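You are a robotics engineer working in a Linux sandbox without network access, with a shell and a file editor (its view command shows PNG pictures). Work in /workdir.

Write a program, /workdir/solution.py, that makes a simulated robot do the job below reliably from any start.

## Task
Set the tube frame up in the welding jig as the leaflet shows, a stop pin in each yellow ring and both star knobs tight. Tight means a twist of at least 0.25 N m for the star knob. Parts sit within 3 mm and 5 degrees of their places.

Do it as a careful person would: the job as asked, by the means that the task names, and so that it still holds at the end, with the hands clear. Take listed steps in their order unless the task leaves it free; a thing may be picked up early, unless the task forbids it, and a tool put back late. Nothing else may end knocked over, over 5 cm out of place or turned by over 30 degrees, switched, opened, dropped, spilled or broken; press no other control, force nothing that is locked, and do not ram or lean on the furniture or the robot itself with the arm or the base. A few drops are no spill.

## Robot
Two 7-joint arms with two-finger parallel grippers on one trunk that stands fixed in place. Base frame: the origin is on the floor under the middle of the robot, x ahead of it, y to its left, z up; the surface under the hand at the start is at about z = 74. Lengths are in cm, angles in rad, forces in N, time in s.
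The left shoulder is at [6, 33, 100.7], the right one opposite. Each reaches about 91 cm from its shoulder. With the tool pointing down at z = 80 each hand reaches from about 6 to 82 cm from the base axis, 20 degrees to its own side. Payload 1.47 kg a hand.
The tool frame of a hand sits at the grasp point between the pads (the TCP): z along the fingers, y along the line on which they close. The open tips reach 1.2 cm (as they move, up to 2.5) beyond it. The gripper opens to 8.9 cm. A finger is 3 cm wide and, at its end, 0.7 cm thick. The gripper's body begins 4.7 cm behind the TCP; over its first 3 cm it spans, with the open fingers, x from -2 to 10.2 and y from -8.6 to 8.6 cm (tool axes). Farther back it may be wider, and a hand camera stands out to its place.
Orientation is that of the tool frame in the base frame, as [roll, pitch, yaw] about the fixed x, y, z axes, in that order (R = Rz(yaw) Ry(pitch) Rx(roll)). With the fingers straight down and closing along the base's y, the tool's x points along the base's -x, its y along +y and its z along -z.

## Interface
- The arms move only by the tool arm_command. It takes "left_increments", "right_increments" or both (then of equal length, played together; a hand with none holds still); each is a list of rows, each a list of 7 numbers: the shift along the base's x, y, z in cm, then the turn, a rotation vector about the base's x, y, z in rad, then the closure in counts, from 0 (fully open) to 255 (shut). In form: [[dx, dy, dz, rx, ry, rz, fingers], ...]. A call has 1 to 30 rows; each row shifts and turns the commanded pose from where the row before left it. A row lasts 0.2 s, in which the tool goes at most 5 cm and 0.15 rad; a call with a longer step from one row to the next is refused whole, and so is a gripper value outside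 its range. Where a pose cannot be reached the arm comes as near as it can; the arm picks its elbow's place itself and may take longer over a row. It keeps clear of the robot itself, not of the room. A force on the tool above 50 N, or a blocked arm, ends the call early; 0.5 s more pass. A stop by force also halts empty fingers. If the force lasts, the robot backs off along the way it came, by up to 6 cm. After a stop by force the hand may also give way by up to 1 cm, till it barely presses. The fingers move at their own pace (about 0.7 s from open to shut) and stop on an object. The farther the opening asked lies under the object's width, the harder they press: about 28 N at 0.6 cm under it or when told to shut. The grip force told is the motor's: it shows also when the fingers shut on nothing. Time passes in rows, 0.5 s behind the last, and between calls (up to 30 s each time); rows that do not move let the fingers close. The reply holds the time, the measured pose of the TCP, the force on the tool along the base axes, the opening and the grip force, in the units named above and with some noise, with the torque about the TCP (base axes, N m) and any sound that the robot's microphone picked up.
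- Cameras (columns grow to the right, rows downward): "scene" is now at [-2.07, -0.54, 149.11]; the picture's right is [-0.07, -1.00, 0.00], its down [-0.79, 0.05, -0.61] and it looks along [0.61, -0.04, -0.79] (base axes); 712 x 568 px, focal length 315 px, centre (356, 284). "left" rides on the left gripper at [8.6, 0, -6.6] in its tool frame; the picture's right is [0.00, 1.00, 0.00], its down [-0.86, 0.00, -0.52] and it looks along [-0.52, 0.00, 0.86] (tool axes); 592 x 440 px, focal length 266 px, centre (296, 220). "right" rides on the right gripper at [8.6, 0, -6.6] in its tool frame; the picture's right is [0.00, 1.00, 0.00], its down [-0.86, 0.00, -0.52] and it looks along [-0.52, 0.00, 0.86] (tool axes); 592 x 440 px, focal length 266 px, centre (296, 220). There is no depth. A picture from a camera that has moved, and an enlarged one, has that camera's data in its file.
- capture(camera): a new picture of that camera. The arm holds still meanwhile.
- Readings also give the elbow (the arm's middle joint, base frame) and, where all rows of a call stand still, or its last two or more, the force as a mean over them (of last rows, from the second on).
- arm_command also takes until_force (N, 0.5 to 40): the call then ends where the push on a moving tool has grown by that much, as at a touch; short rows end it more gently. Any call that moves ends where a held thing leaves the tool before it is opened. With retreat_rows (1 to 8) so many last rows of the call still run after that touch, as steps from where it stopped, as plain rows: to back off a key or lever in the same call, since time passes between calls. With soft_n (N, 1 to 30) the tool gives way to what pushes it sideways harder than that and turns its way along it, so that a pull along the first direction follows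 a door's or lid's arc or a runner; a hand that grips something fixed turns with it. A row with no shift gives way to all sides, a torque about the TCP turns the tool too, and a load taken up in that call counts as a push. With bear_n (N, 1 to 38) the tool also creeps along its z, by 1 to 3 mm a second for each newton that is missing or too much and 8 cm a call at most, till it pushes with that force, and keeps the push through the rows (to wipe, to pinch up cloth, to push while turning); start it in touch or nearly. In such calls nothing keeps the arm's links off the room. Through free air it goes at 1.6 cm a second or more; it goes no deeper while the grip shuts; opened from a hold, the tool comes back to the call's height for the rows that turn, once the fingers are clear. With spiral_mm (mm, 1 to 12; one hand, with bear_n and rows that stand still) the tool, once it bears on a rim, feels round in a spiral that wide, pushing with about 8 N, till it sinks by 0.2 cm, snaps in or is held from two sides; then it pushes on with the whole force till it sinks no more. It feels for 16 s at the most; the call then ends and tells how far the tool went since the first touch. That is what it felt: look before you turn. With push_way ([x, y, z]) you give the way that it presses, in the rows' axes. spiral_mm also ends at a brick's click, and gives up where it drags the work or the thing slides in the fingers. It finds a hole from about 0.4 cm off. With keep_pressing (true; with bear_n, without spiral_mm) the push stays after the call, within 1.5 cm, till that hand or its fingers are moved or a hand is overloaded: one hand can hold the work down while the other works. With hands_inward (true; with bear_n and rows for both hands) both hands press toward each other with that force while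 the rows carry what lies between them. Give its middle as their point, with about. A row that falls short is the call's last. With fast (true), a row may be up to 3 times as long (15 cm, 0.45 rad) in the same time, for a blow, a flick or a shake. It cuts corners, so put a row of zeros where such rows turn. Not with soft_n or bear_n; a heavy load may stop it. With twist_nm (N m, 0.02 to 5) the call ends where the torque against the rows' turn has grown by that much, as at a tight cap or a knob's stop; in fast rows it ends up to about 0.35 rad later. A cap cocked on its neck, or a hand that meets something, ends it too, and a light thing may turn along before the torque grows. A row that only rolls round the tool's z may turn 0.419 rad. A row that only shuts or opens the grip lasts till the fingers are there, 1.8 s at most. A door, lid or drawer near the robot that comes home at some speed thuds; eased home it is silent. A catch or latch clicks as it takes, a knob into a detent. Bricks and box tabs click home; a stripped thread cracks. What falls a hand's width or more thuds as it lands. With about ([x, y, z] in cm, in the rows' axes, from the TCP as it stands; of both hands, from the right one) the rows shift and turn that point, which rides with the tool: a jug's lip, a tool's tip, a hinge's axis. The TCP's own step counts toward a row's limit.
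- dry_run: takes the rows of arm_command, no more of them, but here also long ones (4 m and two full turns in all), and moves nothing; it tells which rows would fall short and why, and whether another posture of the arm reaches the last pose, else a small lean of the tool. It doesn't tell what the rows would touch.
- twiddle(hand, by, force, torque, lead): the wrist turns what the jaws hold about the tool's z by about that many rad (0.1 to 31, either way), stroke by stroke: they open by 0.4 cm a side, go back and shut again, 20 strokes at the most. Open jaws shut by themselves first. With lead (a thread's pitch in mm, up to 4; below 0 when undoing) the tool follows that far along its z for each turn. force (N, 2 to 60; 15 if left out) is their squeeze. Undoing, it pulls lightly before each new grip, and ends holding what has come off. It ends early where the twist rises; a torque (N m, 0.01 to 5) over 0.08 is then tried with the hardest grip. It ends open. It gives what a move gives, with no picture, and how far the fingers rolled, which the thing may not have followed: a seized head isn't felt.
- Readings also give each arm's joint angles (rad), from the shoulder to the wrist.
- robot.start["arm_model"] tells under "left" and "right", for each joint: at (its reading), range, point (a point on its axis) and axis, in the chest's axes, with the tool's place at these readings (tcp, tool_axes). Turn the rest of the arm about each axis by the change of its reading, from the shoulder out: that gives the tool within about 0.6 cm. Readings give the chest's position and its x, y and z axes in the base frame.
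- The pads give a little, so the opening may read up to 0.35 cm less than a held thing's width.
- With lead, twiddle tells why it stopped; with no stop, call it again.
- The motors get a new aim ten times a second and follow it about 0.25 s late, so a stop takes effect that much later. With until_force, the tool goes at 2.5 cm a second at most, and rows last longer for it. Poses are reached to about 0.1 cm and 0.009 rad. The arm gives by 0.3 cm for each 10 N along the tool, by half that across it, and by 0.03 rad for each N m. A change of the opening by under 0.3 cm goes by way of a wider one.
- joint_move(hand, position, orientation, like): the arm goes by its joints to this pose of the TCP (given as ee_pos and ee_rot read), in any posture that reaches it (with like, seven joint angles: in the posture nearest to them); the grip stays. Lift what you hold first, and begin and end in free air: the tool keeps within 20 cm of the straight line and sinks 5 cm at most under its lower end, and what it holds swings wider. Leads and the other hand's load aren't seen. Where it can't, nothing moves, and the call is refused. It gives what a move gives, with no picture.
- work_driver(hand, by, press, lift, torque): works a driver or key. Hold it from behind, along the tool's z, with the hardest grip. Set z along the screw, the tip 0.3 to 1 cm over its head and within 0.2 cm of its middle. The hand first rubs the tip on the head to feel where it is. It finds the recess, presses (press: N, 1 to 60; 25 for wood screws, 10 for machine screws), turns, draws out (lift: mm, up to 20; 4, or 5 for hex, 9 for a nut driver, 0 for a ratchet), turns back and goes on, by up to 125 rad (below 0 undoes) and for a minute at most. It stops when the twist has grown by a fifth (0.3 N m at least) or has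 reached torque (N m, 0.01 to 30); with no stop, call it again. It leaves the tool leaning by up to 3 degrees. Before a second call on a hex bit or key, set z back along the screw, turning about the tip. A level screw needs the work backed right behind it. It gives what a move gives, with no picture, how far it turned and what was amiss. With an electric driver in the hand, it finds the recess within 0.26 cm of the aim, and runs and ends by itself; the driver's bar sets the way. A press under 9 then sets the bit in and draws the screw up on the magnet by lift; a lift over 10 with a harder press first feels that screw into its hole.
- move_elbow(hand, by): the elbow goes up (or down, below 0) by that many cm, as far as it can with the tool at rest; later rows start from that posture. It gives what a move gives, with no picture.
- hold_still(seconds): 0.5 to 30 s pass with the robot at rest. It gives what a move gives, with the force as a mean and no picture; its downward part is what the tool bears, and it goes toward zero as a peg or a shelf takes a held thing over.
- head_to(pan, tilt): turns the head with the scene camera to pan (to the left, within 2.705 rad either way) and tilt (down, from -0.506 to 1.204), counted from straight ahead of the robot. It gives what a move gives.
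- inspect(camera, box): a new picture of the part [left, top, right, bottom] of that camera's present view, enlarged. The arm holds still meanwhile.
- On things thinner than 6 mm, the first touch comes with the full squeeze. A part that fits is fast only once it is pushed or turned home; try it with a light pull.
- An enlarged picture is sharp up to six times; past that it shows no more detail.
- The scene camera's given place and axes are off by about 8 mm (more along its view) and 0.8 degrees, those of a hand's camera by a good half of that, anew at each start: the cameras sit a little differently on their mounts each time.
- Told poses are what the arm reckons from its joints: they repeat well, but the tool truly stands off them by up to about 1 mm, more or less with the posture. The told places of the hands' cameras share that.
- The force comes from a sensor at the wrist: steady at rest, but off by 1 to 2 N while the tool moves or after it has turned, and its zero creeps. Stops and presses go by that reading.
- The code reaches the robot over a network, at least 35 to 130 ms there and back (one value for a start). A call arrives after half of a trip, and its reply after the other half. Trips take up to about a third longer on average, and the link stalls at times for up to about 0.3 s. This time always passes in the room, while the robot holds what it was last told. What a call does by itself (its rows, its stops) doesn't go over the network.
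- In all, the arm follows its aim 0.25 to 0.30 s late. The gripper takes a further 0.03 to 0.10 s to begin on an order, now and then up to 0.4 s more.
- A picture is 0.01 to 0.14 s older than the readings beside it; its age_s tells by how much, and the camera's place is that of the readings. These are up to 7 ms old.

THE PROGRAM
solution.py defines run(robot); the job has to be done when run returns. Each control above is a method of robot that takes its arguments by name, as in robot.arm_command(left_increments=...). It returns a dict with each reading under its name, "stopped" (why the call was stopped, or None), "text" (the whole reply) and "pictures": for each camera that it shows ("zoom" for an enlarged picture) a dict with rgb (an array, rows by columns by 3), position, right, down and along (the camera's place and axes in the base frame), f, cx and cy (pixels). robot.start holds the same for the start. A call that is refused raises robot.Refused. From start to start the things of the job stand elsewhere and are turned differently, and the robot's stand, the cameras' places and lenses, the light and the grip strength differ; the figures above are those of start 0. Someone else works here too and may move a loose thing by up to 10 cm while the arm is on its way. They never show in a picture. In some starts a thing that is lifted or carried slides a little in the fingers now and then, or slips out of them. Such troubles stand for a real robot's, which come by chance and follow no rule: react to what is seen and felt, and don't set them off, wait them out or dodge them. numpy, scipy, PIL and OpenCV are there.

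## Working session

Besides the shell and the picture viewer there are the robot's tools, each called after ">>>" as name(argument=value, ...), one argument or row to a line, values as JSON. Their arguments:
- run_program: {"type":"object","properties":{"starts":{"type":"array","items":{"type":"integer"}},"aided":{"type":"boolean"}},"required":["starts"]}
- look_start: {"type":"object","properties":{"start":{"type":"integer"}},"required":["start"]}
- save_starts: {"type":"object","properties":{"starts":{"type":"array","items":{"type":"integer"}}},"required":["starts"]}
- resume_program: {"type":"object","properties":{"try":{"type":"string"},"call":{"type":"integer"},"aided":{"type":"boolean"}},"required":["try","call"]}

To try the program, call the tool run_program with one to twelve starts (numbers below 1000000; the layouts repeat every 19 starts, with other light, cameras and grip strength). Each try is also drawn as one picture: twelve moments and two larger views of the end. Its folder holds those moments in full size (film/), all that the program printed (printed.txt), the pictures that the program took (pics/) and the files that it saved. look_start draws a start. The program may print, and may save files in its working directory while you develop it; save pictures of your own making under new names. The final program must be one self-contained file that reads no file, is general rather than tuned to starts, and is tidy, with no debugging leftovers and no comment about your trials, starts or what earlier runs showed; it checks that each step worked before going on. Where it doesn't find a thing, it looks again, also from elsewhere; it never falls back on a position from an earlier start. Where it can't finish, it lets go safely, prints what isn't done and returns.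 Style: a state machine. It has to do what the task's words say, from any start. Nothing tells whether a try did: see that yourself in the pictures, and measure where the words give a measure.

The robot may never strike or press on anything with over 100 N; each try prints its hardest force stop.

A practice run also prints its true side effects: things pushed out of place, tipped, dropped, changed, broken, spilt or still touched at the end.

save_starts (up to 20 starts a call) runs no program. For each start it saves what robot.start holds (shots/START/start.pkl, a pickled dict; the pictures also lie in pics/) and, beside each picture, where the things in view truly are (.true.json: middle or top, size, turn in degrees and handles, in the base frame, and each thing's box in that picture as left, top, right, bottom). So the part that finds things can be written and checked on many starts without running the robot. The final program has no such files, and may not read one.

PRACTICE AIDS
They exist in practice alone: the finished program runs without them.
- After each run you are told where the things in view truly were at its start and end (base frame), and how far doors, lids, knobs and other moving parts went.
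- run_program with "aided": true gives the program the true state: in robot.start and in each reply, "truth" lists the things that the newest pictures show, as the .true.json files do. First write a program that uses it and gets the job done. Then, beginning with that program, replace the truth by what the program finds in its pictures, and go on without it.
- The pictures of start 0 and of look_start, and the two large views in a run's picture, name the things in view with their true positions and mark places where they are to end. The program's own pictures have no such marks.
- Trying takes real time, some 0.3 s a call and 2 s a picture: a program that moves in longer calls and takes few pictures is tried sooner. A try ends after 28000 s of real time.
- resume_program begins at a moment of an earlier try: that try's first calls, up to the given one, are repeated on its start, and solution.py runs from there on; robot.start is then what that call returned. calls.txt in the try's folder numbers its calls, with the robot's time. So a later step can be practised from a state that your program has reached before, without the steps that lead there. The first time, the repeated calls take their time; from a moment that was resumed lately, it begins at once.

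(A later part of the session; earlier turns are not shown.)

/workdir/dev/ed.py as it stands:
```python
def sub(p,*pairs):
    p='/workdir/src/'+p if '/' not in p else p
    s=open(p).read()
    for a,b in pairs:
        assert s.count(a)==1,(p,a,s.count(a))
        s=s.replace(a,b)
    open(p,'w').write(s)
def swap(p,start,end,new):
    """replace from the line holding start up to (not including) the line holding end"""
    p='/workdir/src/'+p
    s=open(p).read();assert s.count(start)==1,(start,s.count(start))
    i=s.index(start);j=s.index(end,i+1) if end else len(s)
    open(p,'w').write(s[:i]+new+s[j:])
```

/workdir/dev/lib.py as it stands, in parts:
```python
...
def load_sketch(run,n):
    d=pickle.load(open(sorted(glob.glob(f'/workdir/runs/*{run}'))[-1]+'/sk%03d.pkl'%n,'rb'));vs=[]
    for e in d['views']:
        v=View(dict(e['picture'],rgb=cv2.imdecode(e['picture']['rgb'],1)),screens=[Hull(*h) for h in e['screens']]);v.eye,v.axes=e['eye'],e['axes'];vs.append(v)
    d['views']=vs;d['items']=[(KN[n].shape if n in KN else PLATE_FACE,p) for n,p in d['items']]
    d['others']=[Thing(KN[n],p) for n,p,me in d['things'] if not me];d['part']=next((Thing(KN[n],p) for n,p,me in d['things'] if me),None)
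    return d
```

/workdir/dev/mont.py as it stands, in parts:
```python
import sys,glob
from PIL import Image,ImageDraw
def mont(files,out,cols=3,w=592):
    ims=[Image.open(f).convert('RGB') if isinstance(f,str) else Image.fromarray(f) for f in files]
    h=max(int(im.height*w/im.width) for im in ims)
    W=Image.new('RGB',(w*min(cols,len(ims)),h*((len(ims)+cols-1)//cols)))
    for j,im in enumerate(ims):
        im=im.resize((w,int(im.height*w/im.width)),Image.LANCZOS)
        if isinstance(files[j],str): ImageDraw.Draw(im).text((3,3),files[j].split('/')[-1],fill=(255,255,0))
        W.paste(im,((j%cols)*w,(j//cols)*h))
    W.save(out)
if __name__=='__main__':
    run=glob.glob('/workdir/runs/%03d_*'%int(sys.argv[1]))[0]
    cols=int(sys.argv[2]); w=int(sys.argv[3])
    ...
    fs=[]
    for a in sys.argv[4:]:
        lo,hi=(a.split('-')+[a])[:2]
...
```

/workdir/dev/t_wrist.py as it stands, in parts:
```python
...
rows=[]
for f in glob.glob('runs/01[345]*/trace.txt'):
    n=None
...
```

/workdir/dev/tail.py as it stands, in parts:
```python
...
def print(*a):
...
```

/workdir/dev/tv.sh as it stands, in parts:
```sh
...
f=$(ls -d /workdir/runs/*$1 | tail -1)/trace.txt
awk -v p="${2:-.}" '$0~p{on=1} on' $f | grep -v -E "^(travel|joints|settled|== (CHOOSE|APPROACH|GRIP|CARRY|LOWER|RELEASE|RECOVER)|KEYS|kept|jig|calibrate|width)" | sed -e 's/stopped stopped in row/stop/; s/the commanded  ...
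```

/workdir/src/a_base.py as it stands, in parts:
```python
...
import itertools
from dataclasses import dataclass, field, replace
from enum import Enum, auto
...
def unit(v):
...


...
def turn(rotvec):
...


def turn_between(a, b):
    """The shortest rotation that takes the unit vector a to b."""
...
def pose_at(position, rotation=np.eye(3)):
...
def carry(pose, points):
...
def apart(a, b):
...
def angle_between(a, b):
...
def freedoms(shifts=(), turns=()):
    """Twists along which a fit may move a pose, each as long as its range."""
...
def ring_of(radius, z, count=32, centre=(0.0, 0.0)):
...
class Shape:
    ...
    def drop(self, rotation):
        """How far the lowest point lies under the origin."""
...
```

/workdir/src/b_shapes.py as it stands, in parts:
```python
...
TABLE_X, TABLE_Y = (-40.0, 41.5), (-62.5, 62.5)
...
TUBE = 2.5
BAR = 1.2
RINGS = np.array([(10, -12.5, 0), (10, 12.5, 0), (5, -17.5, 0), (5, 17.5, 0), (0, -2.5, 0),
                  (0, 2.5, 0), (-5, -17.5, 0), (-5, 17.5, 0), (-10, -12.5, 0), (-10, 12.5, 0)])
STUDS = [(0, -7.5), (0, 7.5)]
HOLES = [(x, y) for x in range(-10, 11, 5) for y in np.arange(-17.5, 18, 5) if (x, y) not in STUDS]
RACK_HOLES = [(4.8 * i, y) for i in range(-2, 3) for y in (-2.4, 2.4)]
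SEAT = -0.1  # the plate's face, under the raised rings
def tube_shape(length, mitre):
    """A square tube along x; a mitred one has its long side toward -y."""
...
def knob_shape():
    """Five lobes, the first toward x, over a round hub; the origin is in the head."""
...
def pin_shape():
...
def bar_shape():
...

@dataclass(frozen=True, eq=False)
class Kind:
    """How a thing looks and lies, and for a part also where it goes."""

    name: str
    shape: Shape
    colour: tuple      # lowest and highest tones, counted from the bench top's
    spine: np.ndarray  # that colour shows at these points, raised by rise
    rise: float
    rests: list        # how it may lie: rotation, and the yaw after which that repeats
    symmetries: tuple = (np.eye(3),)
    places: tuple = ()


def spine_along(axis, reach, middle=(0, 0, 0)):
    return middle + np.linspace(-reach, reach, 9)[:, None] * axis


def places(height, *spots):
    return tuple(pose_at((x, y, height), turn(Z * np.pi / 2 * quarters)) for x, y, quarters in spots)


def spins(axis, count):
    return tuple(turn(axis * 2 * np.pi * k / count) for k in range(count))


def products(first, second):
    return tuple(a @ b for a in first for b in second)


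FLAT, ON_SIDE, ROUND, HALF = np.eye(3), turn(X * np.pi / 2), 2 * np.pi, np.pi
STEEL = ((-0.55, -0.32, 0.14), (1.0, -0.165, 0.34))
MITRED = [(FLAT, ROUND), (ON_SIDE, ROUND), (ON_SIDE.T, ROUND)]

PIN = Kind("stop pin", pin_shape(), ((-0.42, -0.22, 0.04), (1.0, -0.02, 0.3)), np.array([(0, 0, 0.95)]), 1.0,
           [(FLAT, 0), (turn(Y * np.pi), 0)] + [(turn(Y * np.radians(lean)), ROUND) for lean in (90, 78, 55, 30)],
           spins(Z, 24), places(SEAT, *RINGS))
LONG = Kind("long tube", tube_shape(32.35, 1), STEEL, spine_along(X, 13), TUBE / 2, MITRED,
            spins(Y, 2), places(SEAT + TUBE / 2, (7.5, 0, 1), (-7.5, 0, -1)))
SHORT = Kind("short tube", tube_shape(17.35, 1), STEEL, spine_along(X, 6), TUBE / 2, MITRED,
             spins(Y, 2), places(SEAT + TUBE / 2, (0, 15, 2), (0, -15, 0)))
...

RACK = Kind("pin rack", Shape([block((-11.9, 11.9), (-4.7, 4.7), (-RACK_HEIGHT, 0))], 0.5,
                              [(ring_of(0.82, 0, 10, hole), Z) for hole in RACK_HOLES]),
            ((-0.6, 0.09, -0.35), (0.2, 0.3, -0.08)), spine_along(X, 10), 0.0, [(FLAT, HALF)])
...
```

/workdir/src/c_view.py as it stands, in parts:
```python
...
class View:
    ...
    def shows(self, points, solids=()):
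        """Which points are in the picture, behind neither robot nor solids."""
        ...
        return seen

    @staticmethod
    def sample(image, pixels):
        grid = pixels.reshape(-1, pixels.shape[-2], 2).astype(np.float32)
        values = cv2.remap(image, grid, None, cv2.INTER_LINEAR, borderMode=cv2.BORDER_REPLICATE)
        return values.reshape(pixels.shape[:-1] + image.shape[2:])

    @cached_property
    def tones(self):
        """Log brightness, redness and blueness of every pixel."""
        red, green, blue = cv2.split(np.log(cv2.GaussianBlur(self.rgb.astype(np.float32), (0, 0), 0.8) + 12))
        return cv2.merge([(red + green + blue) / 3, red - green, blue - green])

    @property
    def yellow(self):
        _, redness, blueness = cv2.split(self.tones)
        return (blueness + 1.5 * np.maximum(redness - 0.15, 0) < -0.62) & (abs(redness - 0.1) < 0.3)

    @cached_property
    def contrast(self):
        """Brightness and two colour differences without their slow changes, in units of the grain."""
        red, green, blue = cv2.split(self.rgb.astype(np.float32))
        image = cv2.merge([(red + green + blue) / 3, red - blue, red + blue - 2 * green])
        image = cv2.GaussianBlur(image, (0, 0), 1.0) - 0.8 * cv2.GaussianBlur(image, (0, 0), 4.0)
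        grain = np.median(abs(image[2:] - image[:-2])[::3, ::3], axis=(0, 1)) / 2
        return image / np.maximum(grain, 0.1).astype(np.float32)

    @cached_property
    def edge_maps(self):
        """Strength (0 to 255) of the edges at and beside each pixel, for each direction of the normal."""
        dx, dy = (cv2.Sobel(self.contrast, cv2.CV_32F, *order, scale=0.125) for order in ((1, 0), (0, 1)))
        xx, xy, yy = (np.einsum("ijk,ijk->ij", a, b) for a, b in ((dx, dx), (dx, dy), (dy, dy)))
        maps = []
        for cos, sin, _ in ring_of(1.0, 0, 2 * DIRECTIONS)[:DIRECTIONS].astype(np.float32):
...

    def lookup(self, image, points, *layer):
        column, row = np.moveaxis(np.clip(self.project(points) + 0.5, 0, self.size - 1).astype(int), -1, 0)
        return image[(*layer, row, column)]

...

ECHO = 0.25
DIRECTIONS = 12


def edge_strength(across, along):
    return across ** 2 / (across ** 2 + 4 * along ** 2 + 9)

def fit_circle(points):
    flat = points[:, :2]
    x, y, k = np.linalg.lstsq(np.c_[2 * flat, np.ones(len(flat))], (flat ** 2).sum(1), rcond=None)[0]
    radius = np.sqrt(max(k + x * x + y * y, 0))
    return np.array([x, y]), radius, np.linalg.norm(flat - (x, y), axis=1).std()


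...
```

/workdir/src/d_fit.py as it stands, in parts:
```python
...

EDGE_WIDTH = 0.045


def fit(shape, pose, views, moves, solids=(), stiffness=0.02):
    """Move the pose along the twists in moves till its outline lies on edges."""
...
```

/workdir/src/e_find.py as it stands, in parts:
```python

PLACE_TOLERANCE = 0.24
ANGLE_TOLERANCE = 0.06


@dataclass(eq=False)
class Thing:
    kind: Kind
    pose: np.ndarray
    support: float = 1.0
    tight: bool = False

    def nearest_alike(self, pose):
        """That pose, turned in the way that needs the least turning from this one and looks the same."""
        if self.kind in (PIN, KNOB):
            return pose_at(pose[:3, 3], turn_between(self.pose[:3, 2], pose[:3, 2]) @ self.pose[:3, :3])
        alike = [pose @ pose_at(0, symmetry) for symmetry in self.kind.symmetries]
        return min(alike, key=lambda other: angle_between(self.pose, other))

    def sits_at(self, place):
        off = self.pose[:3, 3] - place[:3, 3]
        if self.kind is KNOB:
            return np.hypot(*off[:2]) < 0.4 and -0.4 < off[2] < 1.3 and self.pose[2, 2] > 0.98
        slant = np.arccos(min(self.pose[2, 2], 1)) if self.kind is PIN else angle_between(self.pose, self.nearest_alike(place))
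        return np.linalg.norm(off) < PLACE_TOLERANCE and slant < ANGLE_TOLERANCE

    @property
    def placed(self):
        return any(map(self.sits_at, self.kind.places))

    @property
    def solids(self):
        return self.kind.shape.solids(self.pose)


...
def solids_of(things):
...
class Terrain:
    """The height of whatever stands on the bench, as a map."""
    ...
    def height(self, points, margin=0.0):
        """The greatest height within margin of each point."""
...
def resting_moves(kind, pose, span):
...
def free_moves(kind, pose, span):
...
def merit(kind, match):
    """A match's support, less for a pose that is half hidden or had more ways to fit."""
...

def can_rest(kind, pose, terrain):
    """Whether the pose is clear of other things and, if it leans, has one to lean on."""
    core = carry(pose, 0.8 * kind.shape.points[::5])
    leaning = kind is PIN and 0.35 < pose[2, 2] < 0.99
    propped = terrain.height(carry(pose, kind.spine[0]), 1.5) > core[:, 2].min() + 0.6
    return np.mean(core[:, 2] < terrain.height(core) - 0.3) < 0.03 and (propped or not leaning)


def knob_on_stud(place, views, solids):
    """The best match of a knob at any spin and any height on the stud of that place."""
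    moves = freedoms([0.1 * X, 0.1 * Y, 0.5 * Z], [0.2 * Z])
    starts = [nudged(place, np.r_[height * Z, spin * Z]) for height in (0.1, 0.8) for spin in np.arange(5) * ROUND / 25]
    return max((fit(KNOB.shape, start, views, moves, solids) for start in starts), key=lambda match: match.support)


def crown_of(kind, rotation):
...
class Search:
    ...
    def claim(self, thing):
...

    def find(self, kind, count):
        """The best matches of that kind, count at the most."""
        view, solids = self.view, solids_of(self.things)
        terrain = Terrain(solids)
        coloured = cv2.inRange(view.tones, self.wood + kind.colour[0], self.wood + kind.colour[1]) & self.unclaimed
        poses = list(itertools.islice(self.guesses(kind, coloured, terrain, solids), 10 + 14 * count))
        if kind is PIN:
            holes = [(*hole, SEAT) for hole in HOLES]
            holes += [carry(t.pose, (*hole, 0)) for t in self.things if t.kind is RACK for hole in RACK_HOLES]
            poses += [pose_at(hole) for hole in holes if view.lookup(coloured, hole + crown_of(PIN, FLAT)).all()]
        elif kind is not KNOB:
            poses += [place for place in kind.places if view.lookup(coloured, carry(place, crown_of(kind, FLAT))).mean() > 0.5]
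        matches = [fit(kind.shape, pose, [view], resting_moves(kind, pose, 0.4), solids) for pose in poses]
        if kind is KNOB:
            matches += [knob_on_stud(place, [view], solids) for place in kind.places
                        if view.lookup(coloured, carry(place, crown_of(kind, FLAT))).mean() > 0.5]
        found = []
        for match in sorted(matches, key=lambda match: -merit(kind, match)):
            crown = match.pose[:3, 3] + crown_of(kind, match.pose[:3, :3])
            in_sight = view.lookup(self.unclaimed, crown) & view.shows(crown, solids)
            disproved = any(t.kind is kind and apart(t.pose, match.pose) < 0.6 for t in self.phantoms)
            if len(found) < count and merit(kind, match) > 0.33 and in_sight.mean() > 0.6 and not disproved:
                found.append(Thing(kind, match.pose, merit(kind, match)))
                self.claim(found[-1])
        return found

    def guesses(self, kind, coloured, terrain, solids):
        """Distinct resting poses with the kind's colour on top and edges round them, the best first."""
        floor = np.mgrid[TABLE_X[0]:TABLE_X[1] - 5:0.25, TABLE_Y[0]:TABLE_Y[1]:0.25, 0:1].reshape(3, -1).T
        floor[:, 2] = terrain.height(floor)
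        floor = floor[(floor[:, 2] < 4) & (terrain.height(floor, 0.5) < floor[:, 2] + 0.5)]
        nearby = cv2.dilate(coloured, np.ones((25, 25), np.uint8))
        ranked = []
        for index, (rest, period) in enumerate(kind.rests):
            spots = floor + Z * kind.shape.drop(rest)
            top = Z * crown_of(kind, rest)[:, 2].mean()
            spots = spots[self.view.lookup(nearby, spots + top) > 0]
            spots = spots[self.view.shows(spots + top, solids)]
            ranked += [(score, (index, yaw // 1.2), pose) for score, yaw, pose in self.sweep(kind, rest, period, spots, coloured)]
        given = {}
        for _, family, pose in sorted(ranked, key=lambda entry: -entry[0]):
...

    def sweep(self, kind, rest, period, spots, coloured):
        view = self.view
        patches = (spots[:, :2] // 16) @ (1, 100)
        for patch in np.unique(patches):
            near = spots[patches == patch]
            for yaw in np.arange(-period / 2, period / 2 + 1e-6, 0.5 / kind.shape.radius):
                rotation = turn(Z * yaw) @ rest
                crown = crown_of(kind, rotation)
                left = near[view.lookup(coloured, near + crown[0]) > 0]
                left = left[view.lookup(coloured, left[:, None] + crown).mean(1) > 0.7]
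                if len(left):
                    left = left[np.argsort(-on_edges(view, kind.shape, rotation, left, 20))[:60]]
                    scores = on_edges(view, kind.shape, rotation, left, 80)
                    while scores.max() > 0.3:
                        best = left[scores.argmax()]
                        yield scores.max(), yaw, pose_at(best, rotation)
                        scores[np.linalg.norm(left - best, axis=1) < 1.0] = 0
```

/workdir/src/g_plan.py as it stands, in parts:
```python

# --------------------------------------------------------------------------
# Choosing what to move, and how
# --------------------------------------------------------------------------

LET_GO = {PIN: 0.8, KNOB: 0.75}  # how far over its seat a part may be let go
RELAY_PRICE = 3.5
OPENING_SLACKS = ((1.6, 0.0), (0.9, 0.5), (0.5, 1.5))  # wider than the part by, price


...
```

```bash
cd /workdir && python3 dev/t_wrist.py
```

```text
1541 197
fwd side stretch | q5 q6 pred | q5 q6 q3 q7 spin
[[ 1.09 -0.05 25.43 -3.07  1.31 -0.09 -1.31 -0.06  0.02  0.04]
 [ 0.99 -0.3  27.47 -2.66  1.22  2.62  0.69  0.49 -3.06  0.28]
 [ 0.96  0.42 28.57  2.48  1.2   0.74 -1.29  0.27 -0.04  0.41]
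 [ 1.04 -0.03 24.91 -3.09  1.16  0.02 -1.16  0.38 -0.22 -0.03]
 [ 1.03 -0.23 31.65 -2.8   1.15 -0.43 -1.24 -0.43  0.28 -0.21]
 [ 1.03 -0.21 31.55 -2.82  1.15  2.77  0.69 -0.01 -2.98  0.2 ]
 [ 1.06 -0.04 27.1  -3.08  1.13  3.06  0.59 -0.19 -3.06 -0.03]
 [ 0.9   0.51 29.44  2.33  1.12 -2.24  0.89  0.36  2.79  0.52]
 [ 0.86  0.6  29.04  2.18  1.12 -2.09  0.9   0.17  2.8  -0.61]
 [ 1.01  0.32 32.88  2.65  1.11 -2.57  0.78  0.38  2.77 -0.3 ]
 [ 1.03  0.26 27.86  2.72  1.1   0.43 -1.05 -0.22  0.15  0.26]
 [ 0.89  0.53 30.66  2.29  1.08  0.95 -1.23  0.35 -0.15  0.54]
 [ 0.72  0.76 27.72  1.87  1.08  1.35 -1.24  0.27 -0.03  0.79]
 [ 1.02 -0.18 25.14 -2.83  1.07 -0.3  -1.03  0.29 -0.14 -0.18]
 [ 1.04  0.09 31.35  3.    1.02  3.06  0.51 -1.04 -2.56 -0.07]
 [ 1.   -0.31 41.28 -2.59  0.8  -0.73 -0.94 -0.47  0.56 -0.3 ]
 [ 0.93  0.5  43.49  2.22  0.79 -2.    0.23 -0.79  2.71  0.49]
 [ 1.03 -0.2  38.59 -2.79  0.79 -0.56 -0.88 -0.46  0.47 -0.19]
 [ 0.88  0.57 48.34  2.05  0.78 -1.66  0.26 -0.72  2.46  0.57]
 [ 0.48 -0.63 28.9  -1.64  0.76 -0.18  0.06  1.2  -1.35  0.91]
 [ 1.05  0.07 43.66  3.02  0.74 -0.34 -0.8  -0.94  1.    0.06]
 [ 1.07 -0.12 46.52 -2.93  0.74 -0.46 -0.88 -0.7   0.8  -0.11]
 [ 0.91  0.   36.05  3.14  0.68 -2.98  0.24  0.26  2.88 -0.  ]
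 [ 1.05 -0.11 46.49 -2.92  0.67 -0.54 -0.81 -0.7   0.84 -0.1 ]
 [ 1.05 -0.01 45.42 -3.12  0.64 -0.42 -0.72 -0.71  0.79  0.  ]
 [ 0.88 -0.23 38.83 -2.63  0.63 -0.27 -0.53  0.52 -0.29 -0.27]
 [ 0.93  0.25 41.88  2.57  0.6   0.57 -0.52 -0.29 -0.09  0.27]
 [ 0.92  0.5  59.88  1.81  0.58 -1.27  0.27 -0.43  1.89  0.5 ]
 [ 0.83  0.05 36.05  2.99  0.46 -0.31 -0.47 -0.57  0.48  0.07]
 [ 0.75  0.22 43.02  2.21  0.33  0.46 -0.17 -0.55  0.04  0.26]
 [ 0.75 -0.24 45.91 -2.02  0.32  0.17 -0.11  0.64 -0.68 -0.31]
 [ 0.61  0.1  29.07  2.6   0.24 -1.8  -0.1  -0.65  1.86 -0.15]
 [ 0.78  0.04 51.63  2.78  0.15  0.45 -0.13 -0.07 -0.33  0.04]
 [ 0.64  0.01 42.66  3.08  0.13  0.35 -0.13  0.01 -0.29  0.02]
 [ 0.64 -0.   49.48 -0.16  0.01 -0.15  0.01  0.03  0.13  0.01]
 [ 0.43 -0.04 30.89 -0.9   0.06  0.35  0.05  0.04 -0.39 -0.09]
 [ 0.89 -0.05 62.09 -0.68  0.09  0.03  0.07  0.09 -0.14  0.06]
 [ 0.43  0.08 34.99  1.11  0.11 -0.37  0.06 -0.19  0.52  0.17]
 [ 0.64  0.04 53.41  0.43  0.12  0.14  0.11 -0.13 -0.02  0.05]
 [ 0.65 -0.08 53.95 -0.7   0.14 -0.16  0.11  0.2  -0.06 -0.12]
 [ 0.43  0.07 35.37  0.68  0.14 -0.31  0.12 -0.14  0.47  0.18]
 [ 0.78 -0.11 59.56 -0.69  0.2   0.11  0.16  0.16 -0.31 -0.13]
 [ 0.51 -0.07 50.55 -0.38  0.23 -0.08  0.21  0.19 -0.13 -0.14]
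 [ 0.71  0.09 55.19  0.38  0.27 -0.1   0.25 -0.12  0.25 -0.13]
 [ 0.88 -0.22 62.36 -1.19  0.27 -0.24  0.14  0.5  -0.34 -0.24]
 [ 0.76 -0.2  55.09 -1.01  0.28  0.13  0.17  0.36 -0.5   0.26]
 [ 0.61 -0.12 54.19 -0.51  0.28 -0.01  0.25  0.24 -0.28 -0.21]
 [ 0.44  0.06 44.11  0.22  0.31 -0.21  0.31  0.03  0.3   0.12]
 [ 0.65  0.01 60.4   0.02  0.34 -0.02  0.34  0.    0.02  0.  ]
 [ 0.72  0.33 53.11  1.44  0.39  0.16  0.11 -0.69  0.57  0.43]
 [ 0.43 -0.3  32.42 -1.19  0.39  0.89  0.31  0.74  1.68  2.53]
 [ 0.64 -0.02 61.51 -0.07  0.39  0.04  0.39  0.01 -0.07 -0.03]
 [ 0.5  -0.   55.02 -0.01  0.4  -0.12  0.4   0.09  0.07 -0.01]
 [ 0.58 -0.17 59.44 -0.51  0.42  0.13  0.38  0.2  -0.49 -0.29]
 [ 0.74 -0.28 60.81 -0.84  0.44  0.07  0.34  0.43 -0.61 -0.37]
 [ 0.48  0.31 51.71  0.93  0.44 -0.91  0.48  0.11 -1.78 -2.55]
 [ 0.39 -0.34 37.18 -1.13  0.45  0.69  0.31  0.63  1.7   2.42]
 [ 0.36 -0.39 28.41 -1.31  0.48  1.13  0.43  0.42  1.21  2.32]
 [ 0.34 -0.38 28.51 -1.17  0.49  1.04  0.47  0.4   1.3   2.31]
 [ 0.35 -0.38 32.4  -1.14  0.5   0.98  0.46  0.26  1.36 -2.31]
 [ 0.52  0.02 60.64  0.04  0.51 -0.01  0.51 -0.02  0.05  0.03]
 [ 0.34 -0.39 32.52 -1.1   0.52  0.95  0.48  0.31  1.34  2.27]
 [ 0.42 -0.09 58.45 -0.19  0.55  0.14  0.55  0.03 -0.32 -0.19]
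 [ 0.63 -0.17 63.15 -0.35  0.57 -0.04  0.55  0.27 -0.34 -0.25]
 [ 0.43 -0.08 57.9  -0.17  0.59 -0.03  0.58  0.16 -0.22 -0.2 ]
 [ 0.31 -0.41 35.14 -0.95  0.59  0.83  0.56  0.33  1.4   2.21]
 [ 0.57 -0.29 61.13 -0.61  0.61  0.23  0.55  0.27 -0.76 -0.48]
 [ 0.31 -0.42 38.68 -0.92  0.61  0.8   0.58  0.19  1.45 -2.22]
 [ 0.61 -0.24 63.03 -0.47  0.63  0.07  0.59  0.29 -0.56 -0.39]
 [ 0.4  -0.53 29.89 -1.32  0.65  1.21  0.62  0.15  0.99  2.21]
 [ 0.41  0.16 61.18  0.28  0.7  -0.18  0.69 -0.07  0.54  0.38]
 [ 0.35 -0.56 36.33 -1.12  0.72  1.04  0.7   0.11  1.11  2.13]
 [ 0.23  0.48 42.83  0.81  0.75 -0.93  0.85  0.43 -1.22  2.03]
 [ 0.21  0.49 49.61  0.75  0.82 -0.96  0.96  0.41 -1.22  1.98]
 [ 0.31  0.3  60.19  0.44  0.85  0.01  0.81 -0.43  0.87  0.76]
 [-0.    0.53 42.2   0.66  0.92 -0.81  1.02  0.41 -0.83  1.59]
 [ 0.01  0.52 42.29  0.64  0.93 -0.78  1.02  0.42 -0.86  1.58]
 [ 0.09 -0.55 50.33 -0.67  1.03  0.19  0.9   0.76 -1.68 -1.4 ]
 [ 0.01  0.52 49.19  0.6   1.05 -0.78  1.15  0.4  -0.95  1.58]
 [ 0.08 -0.55 57.01 -0.63  1.12  0.08  1.01  0.67 -1.62 -1.43]
 [ 0.14 -0.51 62.69 -0.58  1.16  0.59  1.17 -0.01  1.44  1.83]
 [-0.33  0.41 47.37  0.37  1.16  0.39  1.17 -1.06 -1.06 -0.89]
 [-0.36  0.37 51.82  0.32  1.26 -0.07  1.22 -0.42 -0.67 -0.8 ]
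 [-0.36  0.38 51.91  0.32  1.35 -0.54  1.43  0.46 -0.37 -0.81]
 [-0.4   0.33 48.54  0.27  1.35 -0.46  1.42  0.53 -0.29 -0.69]
 [-0.3  -0.46 55.86 -0.39  1.41  0.33  1.39  0.12  0.72 -0.99]
 [-0.47  0.23 57.21  0.18  1.46  0.31  1.48 -0.71 -0.59  0.43]
 [-0.39  0.36 57.48  0.29  1.48 -0.53  1.55  0.39 -0.4   0.76]
 [-0.4  -0.5  53.86 -0.4   1.54  0.36  1.52  0.1   0.62 -0.91]
 [-0.35 -0.54 57.98 -0.44  1.56  0.37  1.54  0.13  0.72 -0.99]]
```

```bash
cd /workdir && for f in runs/01[0-5]*/trace.txt; do grep -H -B3 -E "left the tool|no longer in" $f | grep -v -E "^--|joints|settled" | sed -e 's#runs/##; s#/trace.txt##; s/stopped stopped in row/stop/' | cut -c1-210 | grep -v "!! .*was stopped"; done | grep -E "stop |no longer|travel" | head -70
```

```text
014_start14-travel left [-5.33 -17.15 5.36] top 7.97 ends 0.00 0.55
014_start14:stop 9 (left hand): the held thing left the tool; the commanded pose is now the measured one [-1.30 2.30 -1.10] [8.75 47.43 0.30 0.03 0.06 1.46]
014_start16:!! grip: the stop pin is no longer in the fingers
014_start16:stop 1 (left hand): the held thing left the tool; the commanded pose is now the measured one [-0.30 0.40 0.00] [-0.01 -0.00 -8.59 0.00 0.00 0.00]
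014_start16-travel right [-10.00 12.48 4.96] top 5.51 ends 0.00 0.55
014_start16:stop 9 (right hand): the held thing left the tool; the commanded pose is now the measured one [1.00 -0.50 0.30] [-7.22 6.78 0.30 -0.00 -0.02 0.11]
014_start17-travel left [-20.00 -3.64 1.61] top 3.92 ends 0.00 0.00
014_start17:stop 9 (left hand): the held thing left the tool; the commanded pose is now the measured one [0.00 -0.10 0.00] [0.01 -0.02 0.04 0.00 -0.00 0.00]
014_start17:stop 7 (left hand): the held thing left the tool; the commanded pose is now the measured one [0.00 -0.50 -0.20] [0.06 0.03 -0.11 0.00 0.00 0.00]
014_start17-travel right [-20.00 6.30 1.52] top 3.91 ends 0.00 0.00
014_start17:stop 9 (right hand): the held thing left the tool; the commanded pose is now the measured one [0.10 -0.20 0.70] [-0.06 -0.01 0.03 0.00 0.00 0.00]
014_start17:stop 7 (left hand): the held thing left the tool; the commanded pose is now the measured one [-0.30 0.40 -0.30] [0.05 -0.04 -0.05 -0.00 0.00 -0.00]
015_start1-travel right [9.95 -12.51 4.93] top 11.18 ends 0.00 0.79
015_start1:stop 13 (right hand): the held thing left the tool; the commanded pose is now the measured one [0.00 -1.20 -0.80] [-10.50 6.31 6.17 -0.00 -0.00 0.11]
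015_start1-travel right [5.05 -17.48 5.04] top 7.05 ends 0.00 0.55
015_start1:stop 8 (right hand): the held thing left the tool; the commanded pose is now the measured one [0.60 0.50 1.10] [-17.35 11.68 0.81 0.00 0.00 0.27]
015_start1:stop 8 (left hand): the held thing left the tool; the commanded pose is now the measured one [-0.10 -0.40 -0.20] [-0.02 0.02 -0.06 0.00 0.00 0.00]
015_start10-travel left [-10.00 -12.50 5.03] top 5.59 ends 0.00 0.55
015_start10:stop 11 (left hand): the held thing left the tool; the commanded pose is now the measured one [-0.50 -1.20 -0.10] [5.81 31.79 0.48 -0.00 -0.01 1.00]
015_start10:stop 8 (left hand): the held thing left the tool; the commanded pose is now the measured one [0.00 0.00 -0.20] [0.00 -0.01 0.04 0.00 -0.00 0.00]
015_start12:stop 7 (left hand): the held thing left the tool; the commanded pose is now the measured one [-0.20 0.00 -0.20] [-0.04 0.04 -0.02 -0.00 -0.00 0.00]
015_start9-travel right [7.47 -9.70 7.24] top 10.60 ends 0.00 0.58
015_start9:stop 8 (right hand): the held thing left the tool; the commanded pose is now the measured one [-0.20 -1.00 0.20] [-9.67 -10.29 3.33 -0.17 0.04 -1.06]
```

```bash
cd /workdir && cat /sys/fs/cgroup/memory.events /sys/fs/cgroup/memory.max /sys/fs/cgroup/memory.peak 2>&1 | head; dmesg 2>/dev/null | tail -5; free -m; tail -3 runs/015_start6/printed.txt; tail -3 runs/015_start6/calls.txt; tail -3 runs/015_start6/trace.txt; du -sh runs; df -h /workdir | tail -1; cat > dev/t.py <<'E'
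from lib import *
d=load_sketch('015_start0',1);print(d['views'][0].rgb.shape)
E
python3 dev/t.py
```

```text
cat: /sys/fs/cgroup/memory.events: No such file or directory
cat: /sys/fs/cgroup/memory.max: No such file or directory
cat: /sys/fs/cgroup/memory.peak: No such file or directory
               total        used        free      shared  buff/cache   available
Mem:            3984         351        3490          13         373        3632
Swap:              0           0           0
60 85.0 s inspect
61 85.1 s inspect
62 85.2 s inspect
joints [-0.40 0.26 0.58 1.64 -0.15 1.28 0.21] [17.99 -34.90 127.90]
calibrate 7 [-0.54 0.15 1.80 -0.00 0.02 0.01 0.00 -0.00 0.00 -0.00] 0.02 [61.53 -5.47 77.22] 0.06
== SURVEY 83.70
2.5G	runs
/dev/vda        252G  4.5G   77G   6% /
(1027, 2567, 3)
```

```bash
cd /workdir && cp -r src /tmp/src015 && cat > /tmp/e.py <<'E'
import sys;sys.path.insert(0,'dev')
from ed import *
# ---- pictures
swap('c_view.py','    @cached_property\n    def tones','    @property\n    def yellow','''    @cached_property
    def tones(self):
        """Log brightness, redness and blueness of every pixel."""
        image = cv2.GaussianBlur(np.add(self.rgb, 12, dtype=np.float32), (0, 0), 0.8)
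        return cv2.transform(np.log(image, out=image), np.array([GREY, (1, -1, 0), (0, -1, 1)]))

''')
swap('c_view.py','    @cached_property\n    def contrast','    def lookup','''    @cached_property
    def contrast(self):
        """Brightness and two colour differences without their slow changes, in units of the grain."""
        image = cv2.transform(self.rgb.astype(np.float32), np.array([GREY, (1, 0, -1), (1, -2, 1)]))
        slow = cv2.GaussianBlur(image, (0, 0), 4.0)
        cv2.scaleAdd(slow, -0.8, cv2.GaussianBlur(image, (0, 0), 1.0, dst=image), dst=image)
        grain = np.median(abs(image[2::3, ::3] - image[:-2:3, ::3]), axis=(0, 1)) / 2
        return np.divide(image, np.maximum(grain, 0.1), out=image)

    @cached_property
    def edge_maps(self):
        """The edges of the whole picture by direction, worked out in strips to spare memory."""
        maps = np.zeros((DIRECTIONS, *self.rgb.shape[:2]), np.uint8)
        for top in range(0, len(self.rgb), 200):
            lead = min(top, 6)
            maps[:, top:top + 200] = edges_by_direction(self.contrast[top - lead:top + 206])[:, lead:lead + 200]
        return maps

''')
sub('c_view.py',('''ECHO = 0.25
DIRECTIONS = 12


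''',''),('''--------


class View:''','''--------

GREY = (1 / 3, 1 / 3, 1 / 3)
ECHO = 0.25  # of a strong edge, this share is taken off the weaker ones beside it
DIRECTIONS = 12


class View:'''),('''def fit_circle(''','''def edges_by_direction(image):
    """Strength (0 to 255) of the edges at and beside each pixel, for each direction of the normal."""
    dx, dy = (cv2.Sobel(image, cv2.CV_32F, *order, scale=0.125) for order in ((1, 0), (0, 1)))
    xx, xy, yy = (np.einsum("ijk,ijk->ij", a, b) for a, b in ((dx, dx), (dx, dy), (dy, dy)))
    maps = []
    for cos, sin, _ in ring_of(1.0, 0, 2 * DIRECTIONS)[:DIRECTIONS].astype(np.float32):
        across = np.sqrt(abs(xx * cos * cos + xy * 2 * cos * sin + yy * sin * sin))
        along = 0.75 * np.sqrt(abs(xx + yy - across ** 2))
        across = np.maximum(across - ECHO * cv2.dilate(across, np.ones((9, 9), np.uint8)), 0)
        maps.append(cv2.dilate((255 * edge_strength(across, along)).astype(np.uint8), np.ones((3, 3), np.uint8)))
    return np.array(maps)


def fit_circle('''))
sub('d_fit.py',('''EDGE_WIDTH = 0.045


''',''),('''--------


@dataclass''','''--------

EDGE_WIDTH = 0.045  # how far an edge may lie off the outline and still count in full


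@dataclass'''))
# ---- shapes
sub('a_base.py',('dataclass, field, replace','dataclass, replace'))
swap('b_shapes.py','@dataclass(frozen=True, eq=False)','RACK = Kind','''@dataclass(frozen=True, eq=False)
class Kind:
    """How a thing looks and lies, and for a part also where it goes."""

    name: str
    shape: Shape
    colour: tuple        # lowest and highest tones, counted from the bench top's
    spine: np.ndarray    # that colour shows at these points, raised by rise
    rise: float
    rests: list          # how it lies on level ground: rotation, and the yaw after which that repeats
    lodgings: list = ()  # how else it may come to lie among other things
    symmetries: tuple = (np.eye(3),)
    places: tuple = ()


def spine_along(axis, reach, middle=(0, 0, 0)):
    return middle + np.linspace(-reach, reach, 9)[:, None] * axis


def tipped(axis, *degrees, spin=0):
    return [(turn(axis * np.radians(angle)) @ turn(Z * np.radians(spin)), ROUND) for angle in degrees]


def places_at(height, *spots):
    return tuple(pose_at((x, y, height), turn(Z * np.pi / 2 * quarters)) for x, y, quarters in spots)


def spins(axis, count):
    return tuple(turn(axis * 2 * np.pi * k / count) for k in range(count))


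def products(first, second):
    return tuple(a @ b for a in first for b in second)


FLAT, ON_SIDE, ON_END, OVER = np.eye(3), turn(X * np.pi / 2), turn(Y * np.pi / 2), turn(Y * np.pi)
ROUND, HALF = 2 * np.pi, np.pi
STEEL = ((-0.55, -0.32, 0.14), (1.0, -0.165, 0.34))

PIN = Kind("stop pin", pin_shape(), ((-0.42, -0.22, 0.04), (1.0, -0.02, 0.3)), np.array([(0, 0, 0.95)]), 1.0,
           [(FLAT, 0), (OVER, 0)] + tipped(Y, 90, 78), tipped(Y, 15, 30, 42, 55, 66, 105, 120, 140, 160),
           spins(Z, 24), places_at(SEAT, *RINGS))
LONG = Kind("long tube", tube_shape(32.35, 1), STEEL, spine_along(X, 13), TUBE / 2,
            tipped(X, 0, 90, -90), tipped(X, 0, 90, -90, 45, -45),
            spins(Y, 2), places_at(SEAT + TUBE / 2, (7.5, 0, 1), (-7.5, 0, -1)))
SHORT = Kind("short tube", tube_shape(17.35, 1), STEEL, spine_along(X, 6), TUBE / 2,
             LONG.rests, LONG.lodgings,
             spins(Y, 2), places_at(SEAT + TUBE / 2, (0, 15, 2), (0, -15, 0)))
CROSS = Kind("cross tube", tube_shape(12.35, 0), STEEL, spine_along(X, 5), TUBE / 2,
             [(FLAT, HALF)], [(FLAT, HALF), (turn(X * np.pi / 4), HALF)],
             products(spins(X, 4), spins(Z, 2)), places_at(SEAT + TUBE / 2, (0, 0, 0)))
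CLAMP = Kind("clamp bar", bar_shape(), ((-1.2, -1.0, 0.4), (0.6, -0.2, 1.2)), spine_along(X, 8, 0.8 * Y), BAR / 2,
             [(FLAT, HALF), (ON_SIDE.T, HALF)], [(FLAT, HALF), (ON_SIDE.T, HALF)] + tipped(X, -45),
             products(spins(X, 2), spins(Z, 2)), places_at(SEAT + TUBE + BAR / 2, *((*stud, 0) for stud in STUDS)))
KNOB = Kind("star knob", knob_shape(), ((-1.5, 0.45, -0.3), (0.6, 3.0, 0.6)), ring_of(1.2, 0, 5), 0.4,
            [(FLAT, ROUND / 5), (OVER, ROUND / 5)] + tipped(Y, 55, 90, spin=180),
            tipped(Y, 18, 36, 72, 110, 135, 160, spin=180) + tipped(Y, 18, 36, 55, 72, 90, 110, 135, 160),
            spins(Z, 5), places_at(SEAT + TUBE + BAR + 1.75, *((*stud, 0) for stud in STUDS)))
ORDER = (PIN, LONG, SHORT, CROSS, CLAMP, KNOB)
SMALL = (PIN, KNOB)

''')
import re
for f in ('e_find.py','g_plan.py'):
    s=open('src/'+f).read().replace('in (PIN, KNOB)','in SMALL');open('src/'+f,'w').write(s)
# ---- finding
sub('e_find.py',('''

PLACE_TOLERANCE =''','''
# --------------------------------------------------------------------------
# Finding things
# --------------------------------------------------------------------------

PLACE_TOLERANCE ='''),('ANGLE_TOLERANCE = 0.06\n','''ANGLE_TOLERANCE = 0.06
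POSSIBLE, LIKELY, SURE = 0.33, 0.4, 0.5  # what a match's support says
'''),('''    support: float = 1.0
    tight''','''    support: float = 1.0
    sight: tuple = (0, 0, 1)  # toward the camera that found it
    tight'''))
swap('e_find.py','def can_rest','def knob_on_stud','''def is_clear(kind, pose, terrain, sinking):
    """Whether the thing lies no deeper in others than that."""
    core = carry(pose, 0.8 * kind.shape.points[::5])
    return np.mean(core[:, 2] < terrain.height(core) - sinking) < 0.03


def bridging(kind, pose, eye, terrain):
    """A tube's or bar's pose, moved along the lines of sight till it lies across what is under it."""
    along = np.linspace(-1, 1, 41)
    axis = carry(pose, np.outer(along * (kind.shape.radius - 1), X))
    rays, steps = unit(eye - axis), np.arange(-9, 12, 0.2)
    points = axis[:, None] + rays[:, None] * steps[:, None]
    needs = steps[(points[..., 2] - kind.shape.drop(pose[:3, :3]) > terrain.height(points, 0.5)).argmax(1)]
    slopes = np.linspace(-0.6, 0.6, 121) * kind.shape.radius
    lifts = (needs - np.outer(slopes, along)).max(1)
    best = (lifts + 0.01 * abs(slopes)).argmin()
    axis += rays * (lifts[best] + slopes[best] * along)[:, None]
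    return pose_at(axis.mean(0), turn_between(pose[:3, 0], unit(axis[-1] - axis[0])) @ pose[:3, :3])


''')
swap('e_find.py','    def find(self','    def sweep','''    def find(self, kind, count):
        """The best matches of that kind, count at the most; odd poses are tried if the usual ones fall short."""
        solids = solids_of(self.things)
        terrain = Terrain(solids)
        coloured = cv2.inRange(self.view.tones, self.wood + kind.colour[0], self.wood + kind.colour[1])
        matches, found = [], []
        for matcher, needed in ((self.usual_matches, SURE), (self.odd_matches, POSSIBLE)):
            if len(found) < count:
                matches += matcher(kind, 10 + 14 * (count - len(found)), coloured & self.unclaimed, terrain, solids)
            for match in sorted(matches, key=lambda match: -merit(kind, match)):
                thing = Thing(kind, match.pose, merit(kind, match), unit(self.view.eye - match.pose[:3, 3]))
                if len(found) < count and thing.support > needed and self.is_new(thing, solids):
                    found.append(thing)
                    self.claim(thing)
        return found

    def is_new(self, thing, solids):
        crown = thing.pose[:3, 3] + crown_of(thing.kind, thing.pose[:3, :3])
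        in_sight = self.view.lookup(self.unclaimed, crown) & self.view.shows(crown, solids)
        return in_sight.mean() > 0.6 and not any(
            t.kind is thing.kind and apart(t.pose, thing.pose) < 0.6
            and angle_between(t.pose, t.nearest_alike(thing.pose)) < 0.25 for t in self.phantoms)

    def usual_matches(self, kind, count, coloured, terrain, solids):
        """Matches on level ground, in holes and in the kind's own places."""
        view, seats = self.view, kind.places
        if kind is PIN:
            seats = [pose_at((*hole, SEAT)) for hole in HOLES]
            seats += [t.pose @ pose_at((*hole, 0)) for t in self.things if t.kind is RACK for hole in RACK_HOLES]
        seats = [seat for seat in seats if view.lookup(coloured, carry(seat, crown_of(kind, FLAT))).mean() > 0.5]
        guesses = self.guesses(kind, kind.rests, coloured, terrain, solids)
        poses = list(itertools.islice((pose for pose in guesses if is_clear(kind, pose, terrain, 0.3)), count))
        if kind is KNOB:
            yield from (knob_on_stud(seat, [view], solids) for seat in seats)
        for pose in poses + seats:
            yield fit(kind.shape, pose, [view], resting_moves(kind, pose, 0.4), solids)

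    def odd_matches(self, kind, count, coloured, terrain, solids):
        """Matches that lean on other things, stick in holes or lie across them."""
        for pose in itertools.islice(self.guesses(kind, kind.lodgings, coloured, terrain, solids), 3 * count):
            if kind not in SMALL:
                pose = bridging(kind, pose, self.view.eye, terrain)
                loosely = np.r_[free_moves(kind, pose, 0.4), freedoms([2.5 * pose[:3, 0]], [0.35 * pose[:3, 0]])]
                pose = fit(kind.shape, pose, [self.view], loosely, solids).pose
            if is_clear(kind, pose, terrain, 0.6):
                yield fit(kind.shape, pose, [self.view], free_moves(kind, pose, 0.4), solids)

    def guesses(self, kind, rests, coloured, terrain, solids):
        """Distinct poses with the kind's colour on top and edges round them, the best first."""
        floor = np.mgrid[TABLE_X[0]:TABLE_X[1] - 5:0.25, TABLE_Y[0]:TABLE_Y[1]:0.25, 0:1].reshape(3, -1).T
        floor[:, 2] = terrain.height(floor)
        floor = floor[(floor[:, 2] < 4) & (terrain.height(floor, 0.5) < floor[:, 2] + 0.5)]
        nearby = cv2.dilate(coloured, np.ones((25, 25), np.uint8))
        ranked = []
        for index, (rest, period) in enumerate(rests):
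            spots = floor + Z * kind.shape.drop(rest)
            top = Z * crown_of(kind, rest)[:, 2].mean()
            spots = spots[self.view.lookup(nearby, spots + top) > 0]
            spots = spots[self.view.shows(spots + top, solids)]
            ranked += [(score, (index, yaw // 1.2), pose)
                       for score, yaw, pose in self.sweep(kind, rest, period, spots, coloured)]
        given = {}
        for _, family, pose in sorted(ranked, key=lambda entry: -entry[0]):
            if all(apart(pose, other) > 1.2 for other in given.setdefault(family, [])):
                given[family].append(pose)
                yield pose

''')
E
python3 /tmp/e.py; cat dev/t_find.py dev/par.sh; grep -h -m1 ^found runs/015*/trace.txt | grep -o -E "\([a-z ]+ \[[^]]*\] [-0-9.]+ 0\.[34][0-9]\)" | head -40
```

```text
from lib import *
cv2.setNumThreads(1)
for s in map(int,sys.argv[1:]):
    v,V,cal,T=pano(s);t0=time.time()
    wood=np.median(v.lookup(v.tones,np.mgrid[-32:-16:.5,-55:55:.5,TABLE:TABLE+1].reshape(3,-1).T),0)
    S=Search(v,wood,[]);txt='%d:'%s;out=[]
    for k,n in ((LEAFLET,1),(RACK,1),(KNOB,2),(CLAMP,2),(LONG,2),(SHORT,2),(CROSS,1),(PIN,12)):
        t1=time.time();F=S.find(k,n);txt+=' %s(%.0fs)'%(k.name[:5],time.time()-t1);out+=F[:10]
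        for i,f in enumerate(F):
            txt+=' %s%.2f'%('|'*(i==10),f.support)
            if k in(PIN,LONG,SHORT,CLAMP):
                c=carry(f.pose,[0,0,-.1*(k is PIN)]);t=min((t for t in T if t['name'][:4]==k.name[:4]),key=lambda t:np.linalg.norm(t['p']-c));d=np.linalg.norm(t['p']-c);tl=np.degrees(np.arccos(np.clip(f.pose[2,2],-1,1)))
                if d>(1 if k is not PIN else .7) or abs(tl-t['tilt'])>10: txt+='[%s%.0f,%.0f,%.0f d%.1f T%d/%d]'%('!'*(i<10),*c,d,tl,t['tilt'])
    txt=txt[:3]+txt[txt.index(' stop'):]+' MISSED '+str([(t['p'].round(1).tolist(),t['tilt']) for t in T if t['name']=='stop pin' and min(np.linalg.norm(f.pose[:3,3]-t['p']) for f in F)>1.5])
    print(txt,'%.0fs'%(time.time()-t0),flush=True)
    pickle.dump([(t.kind.name,t.pose,t.support) for t in out],open(f'data/found{s}.pkl','wb'))
export OMP_NUM_THREADS=1 OPENBLAS_NUM_THREADS=1; (python3 $1 0 1 2 3 4 5 6 7 8 > /tmp/a.txt 2>&1 &  python3 $1 9 10 11 12 13 14 15 16 17 18 > /tmp/b.txt 2>&1; wait); cat /tmp/a.txt /tmp/b.txt
(stop pin [9.00 43.49 -1.10] 1.00 0.47)
(stop pin [14.64 7.57 -1.10] 1.00 0.39)
(stop pin [10.75 41.72 -1.10] 1.00 0.49)
(stop pin [8.75 41.24 -1.10] 1.00 0.47)
(stop pin [12.22 23.31 -2.04] -0.02 0.46)
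(stop pin [-4.22 22.58 -2.07] 0.09 0.43)
(stop pin [-7.11 22.58 -2.11] 0.09 0.45)
(stop pin [-11.62 22.94 -2.09] 0.01 0.41)
```

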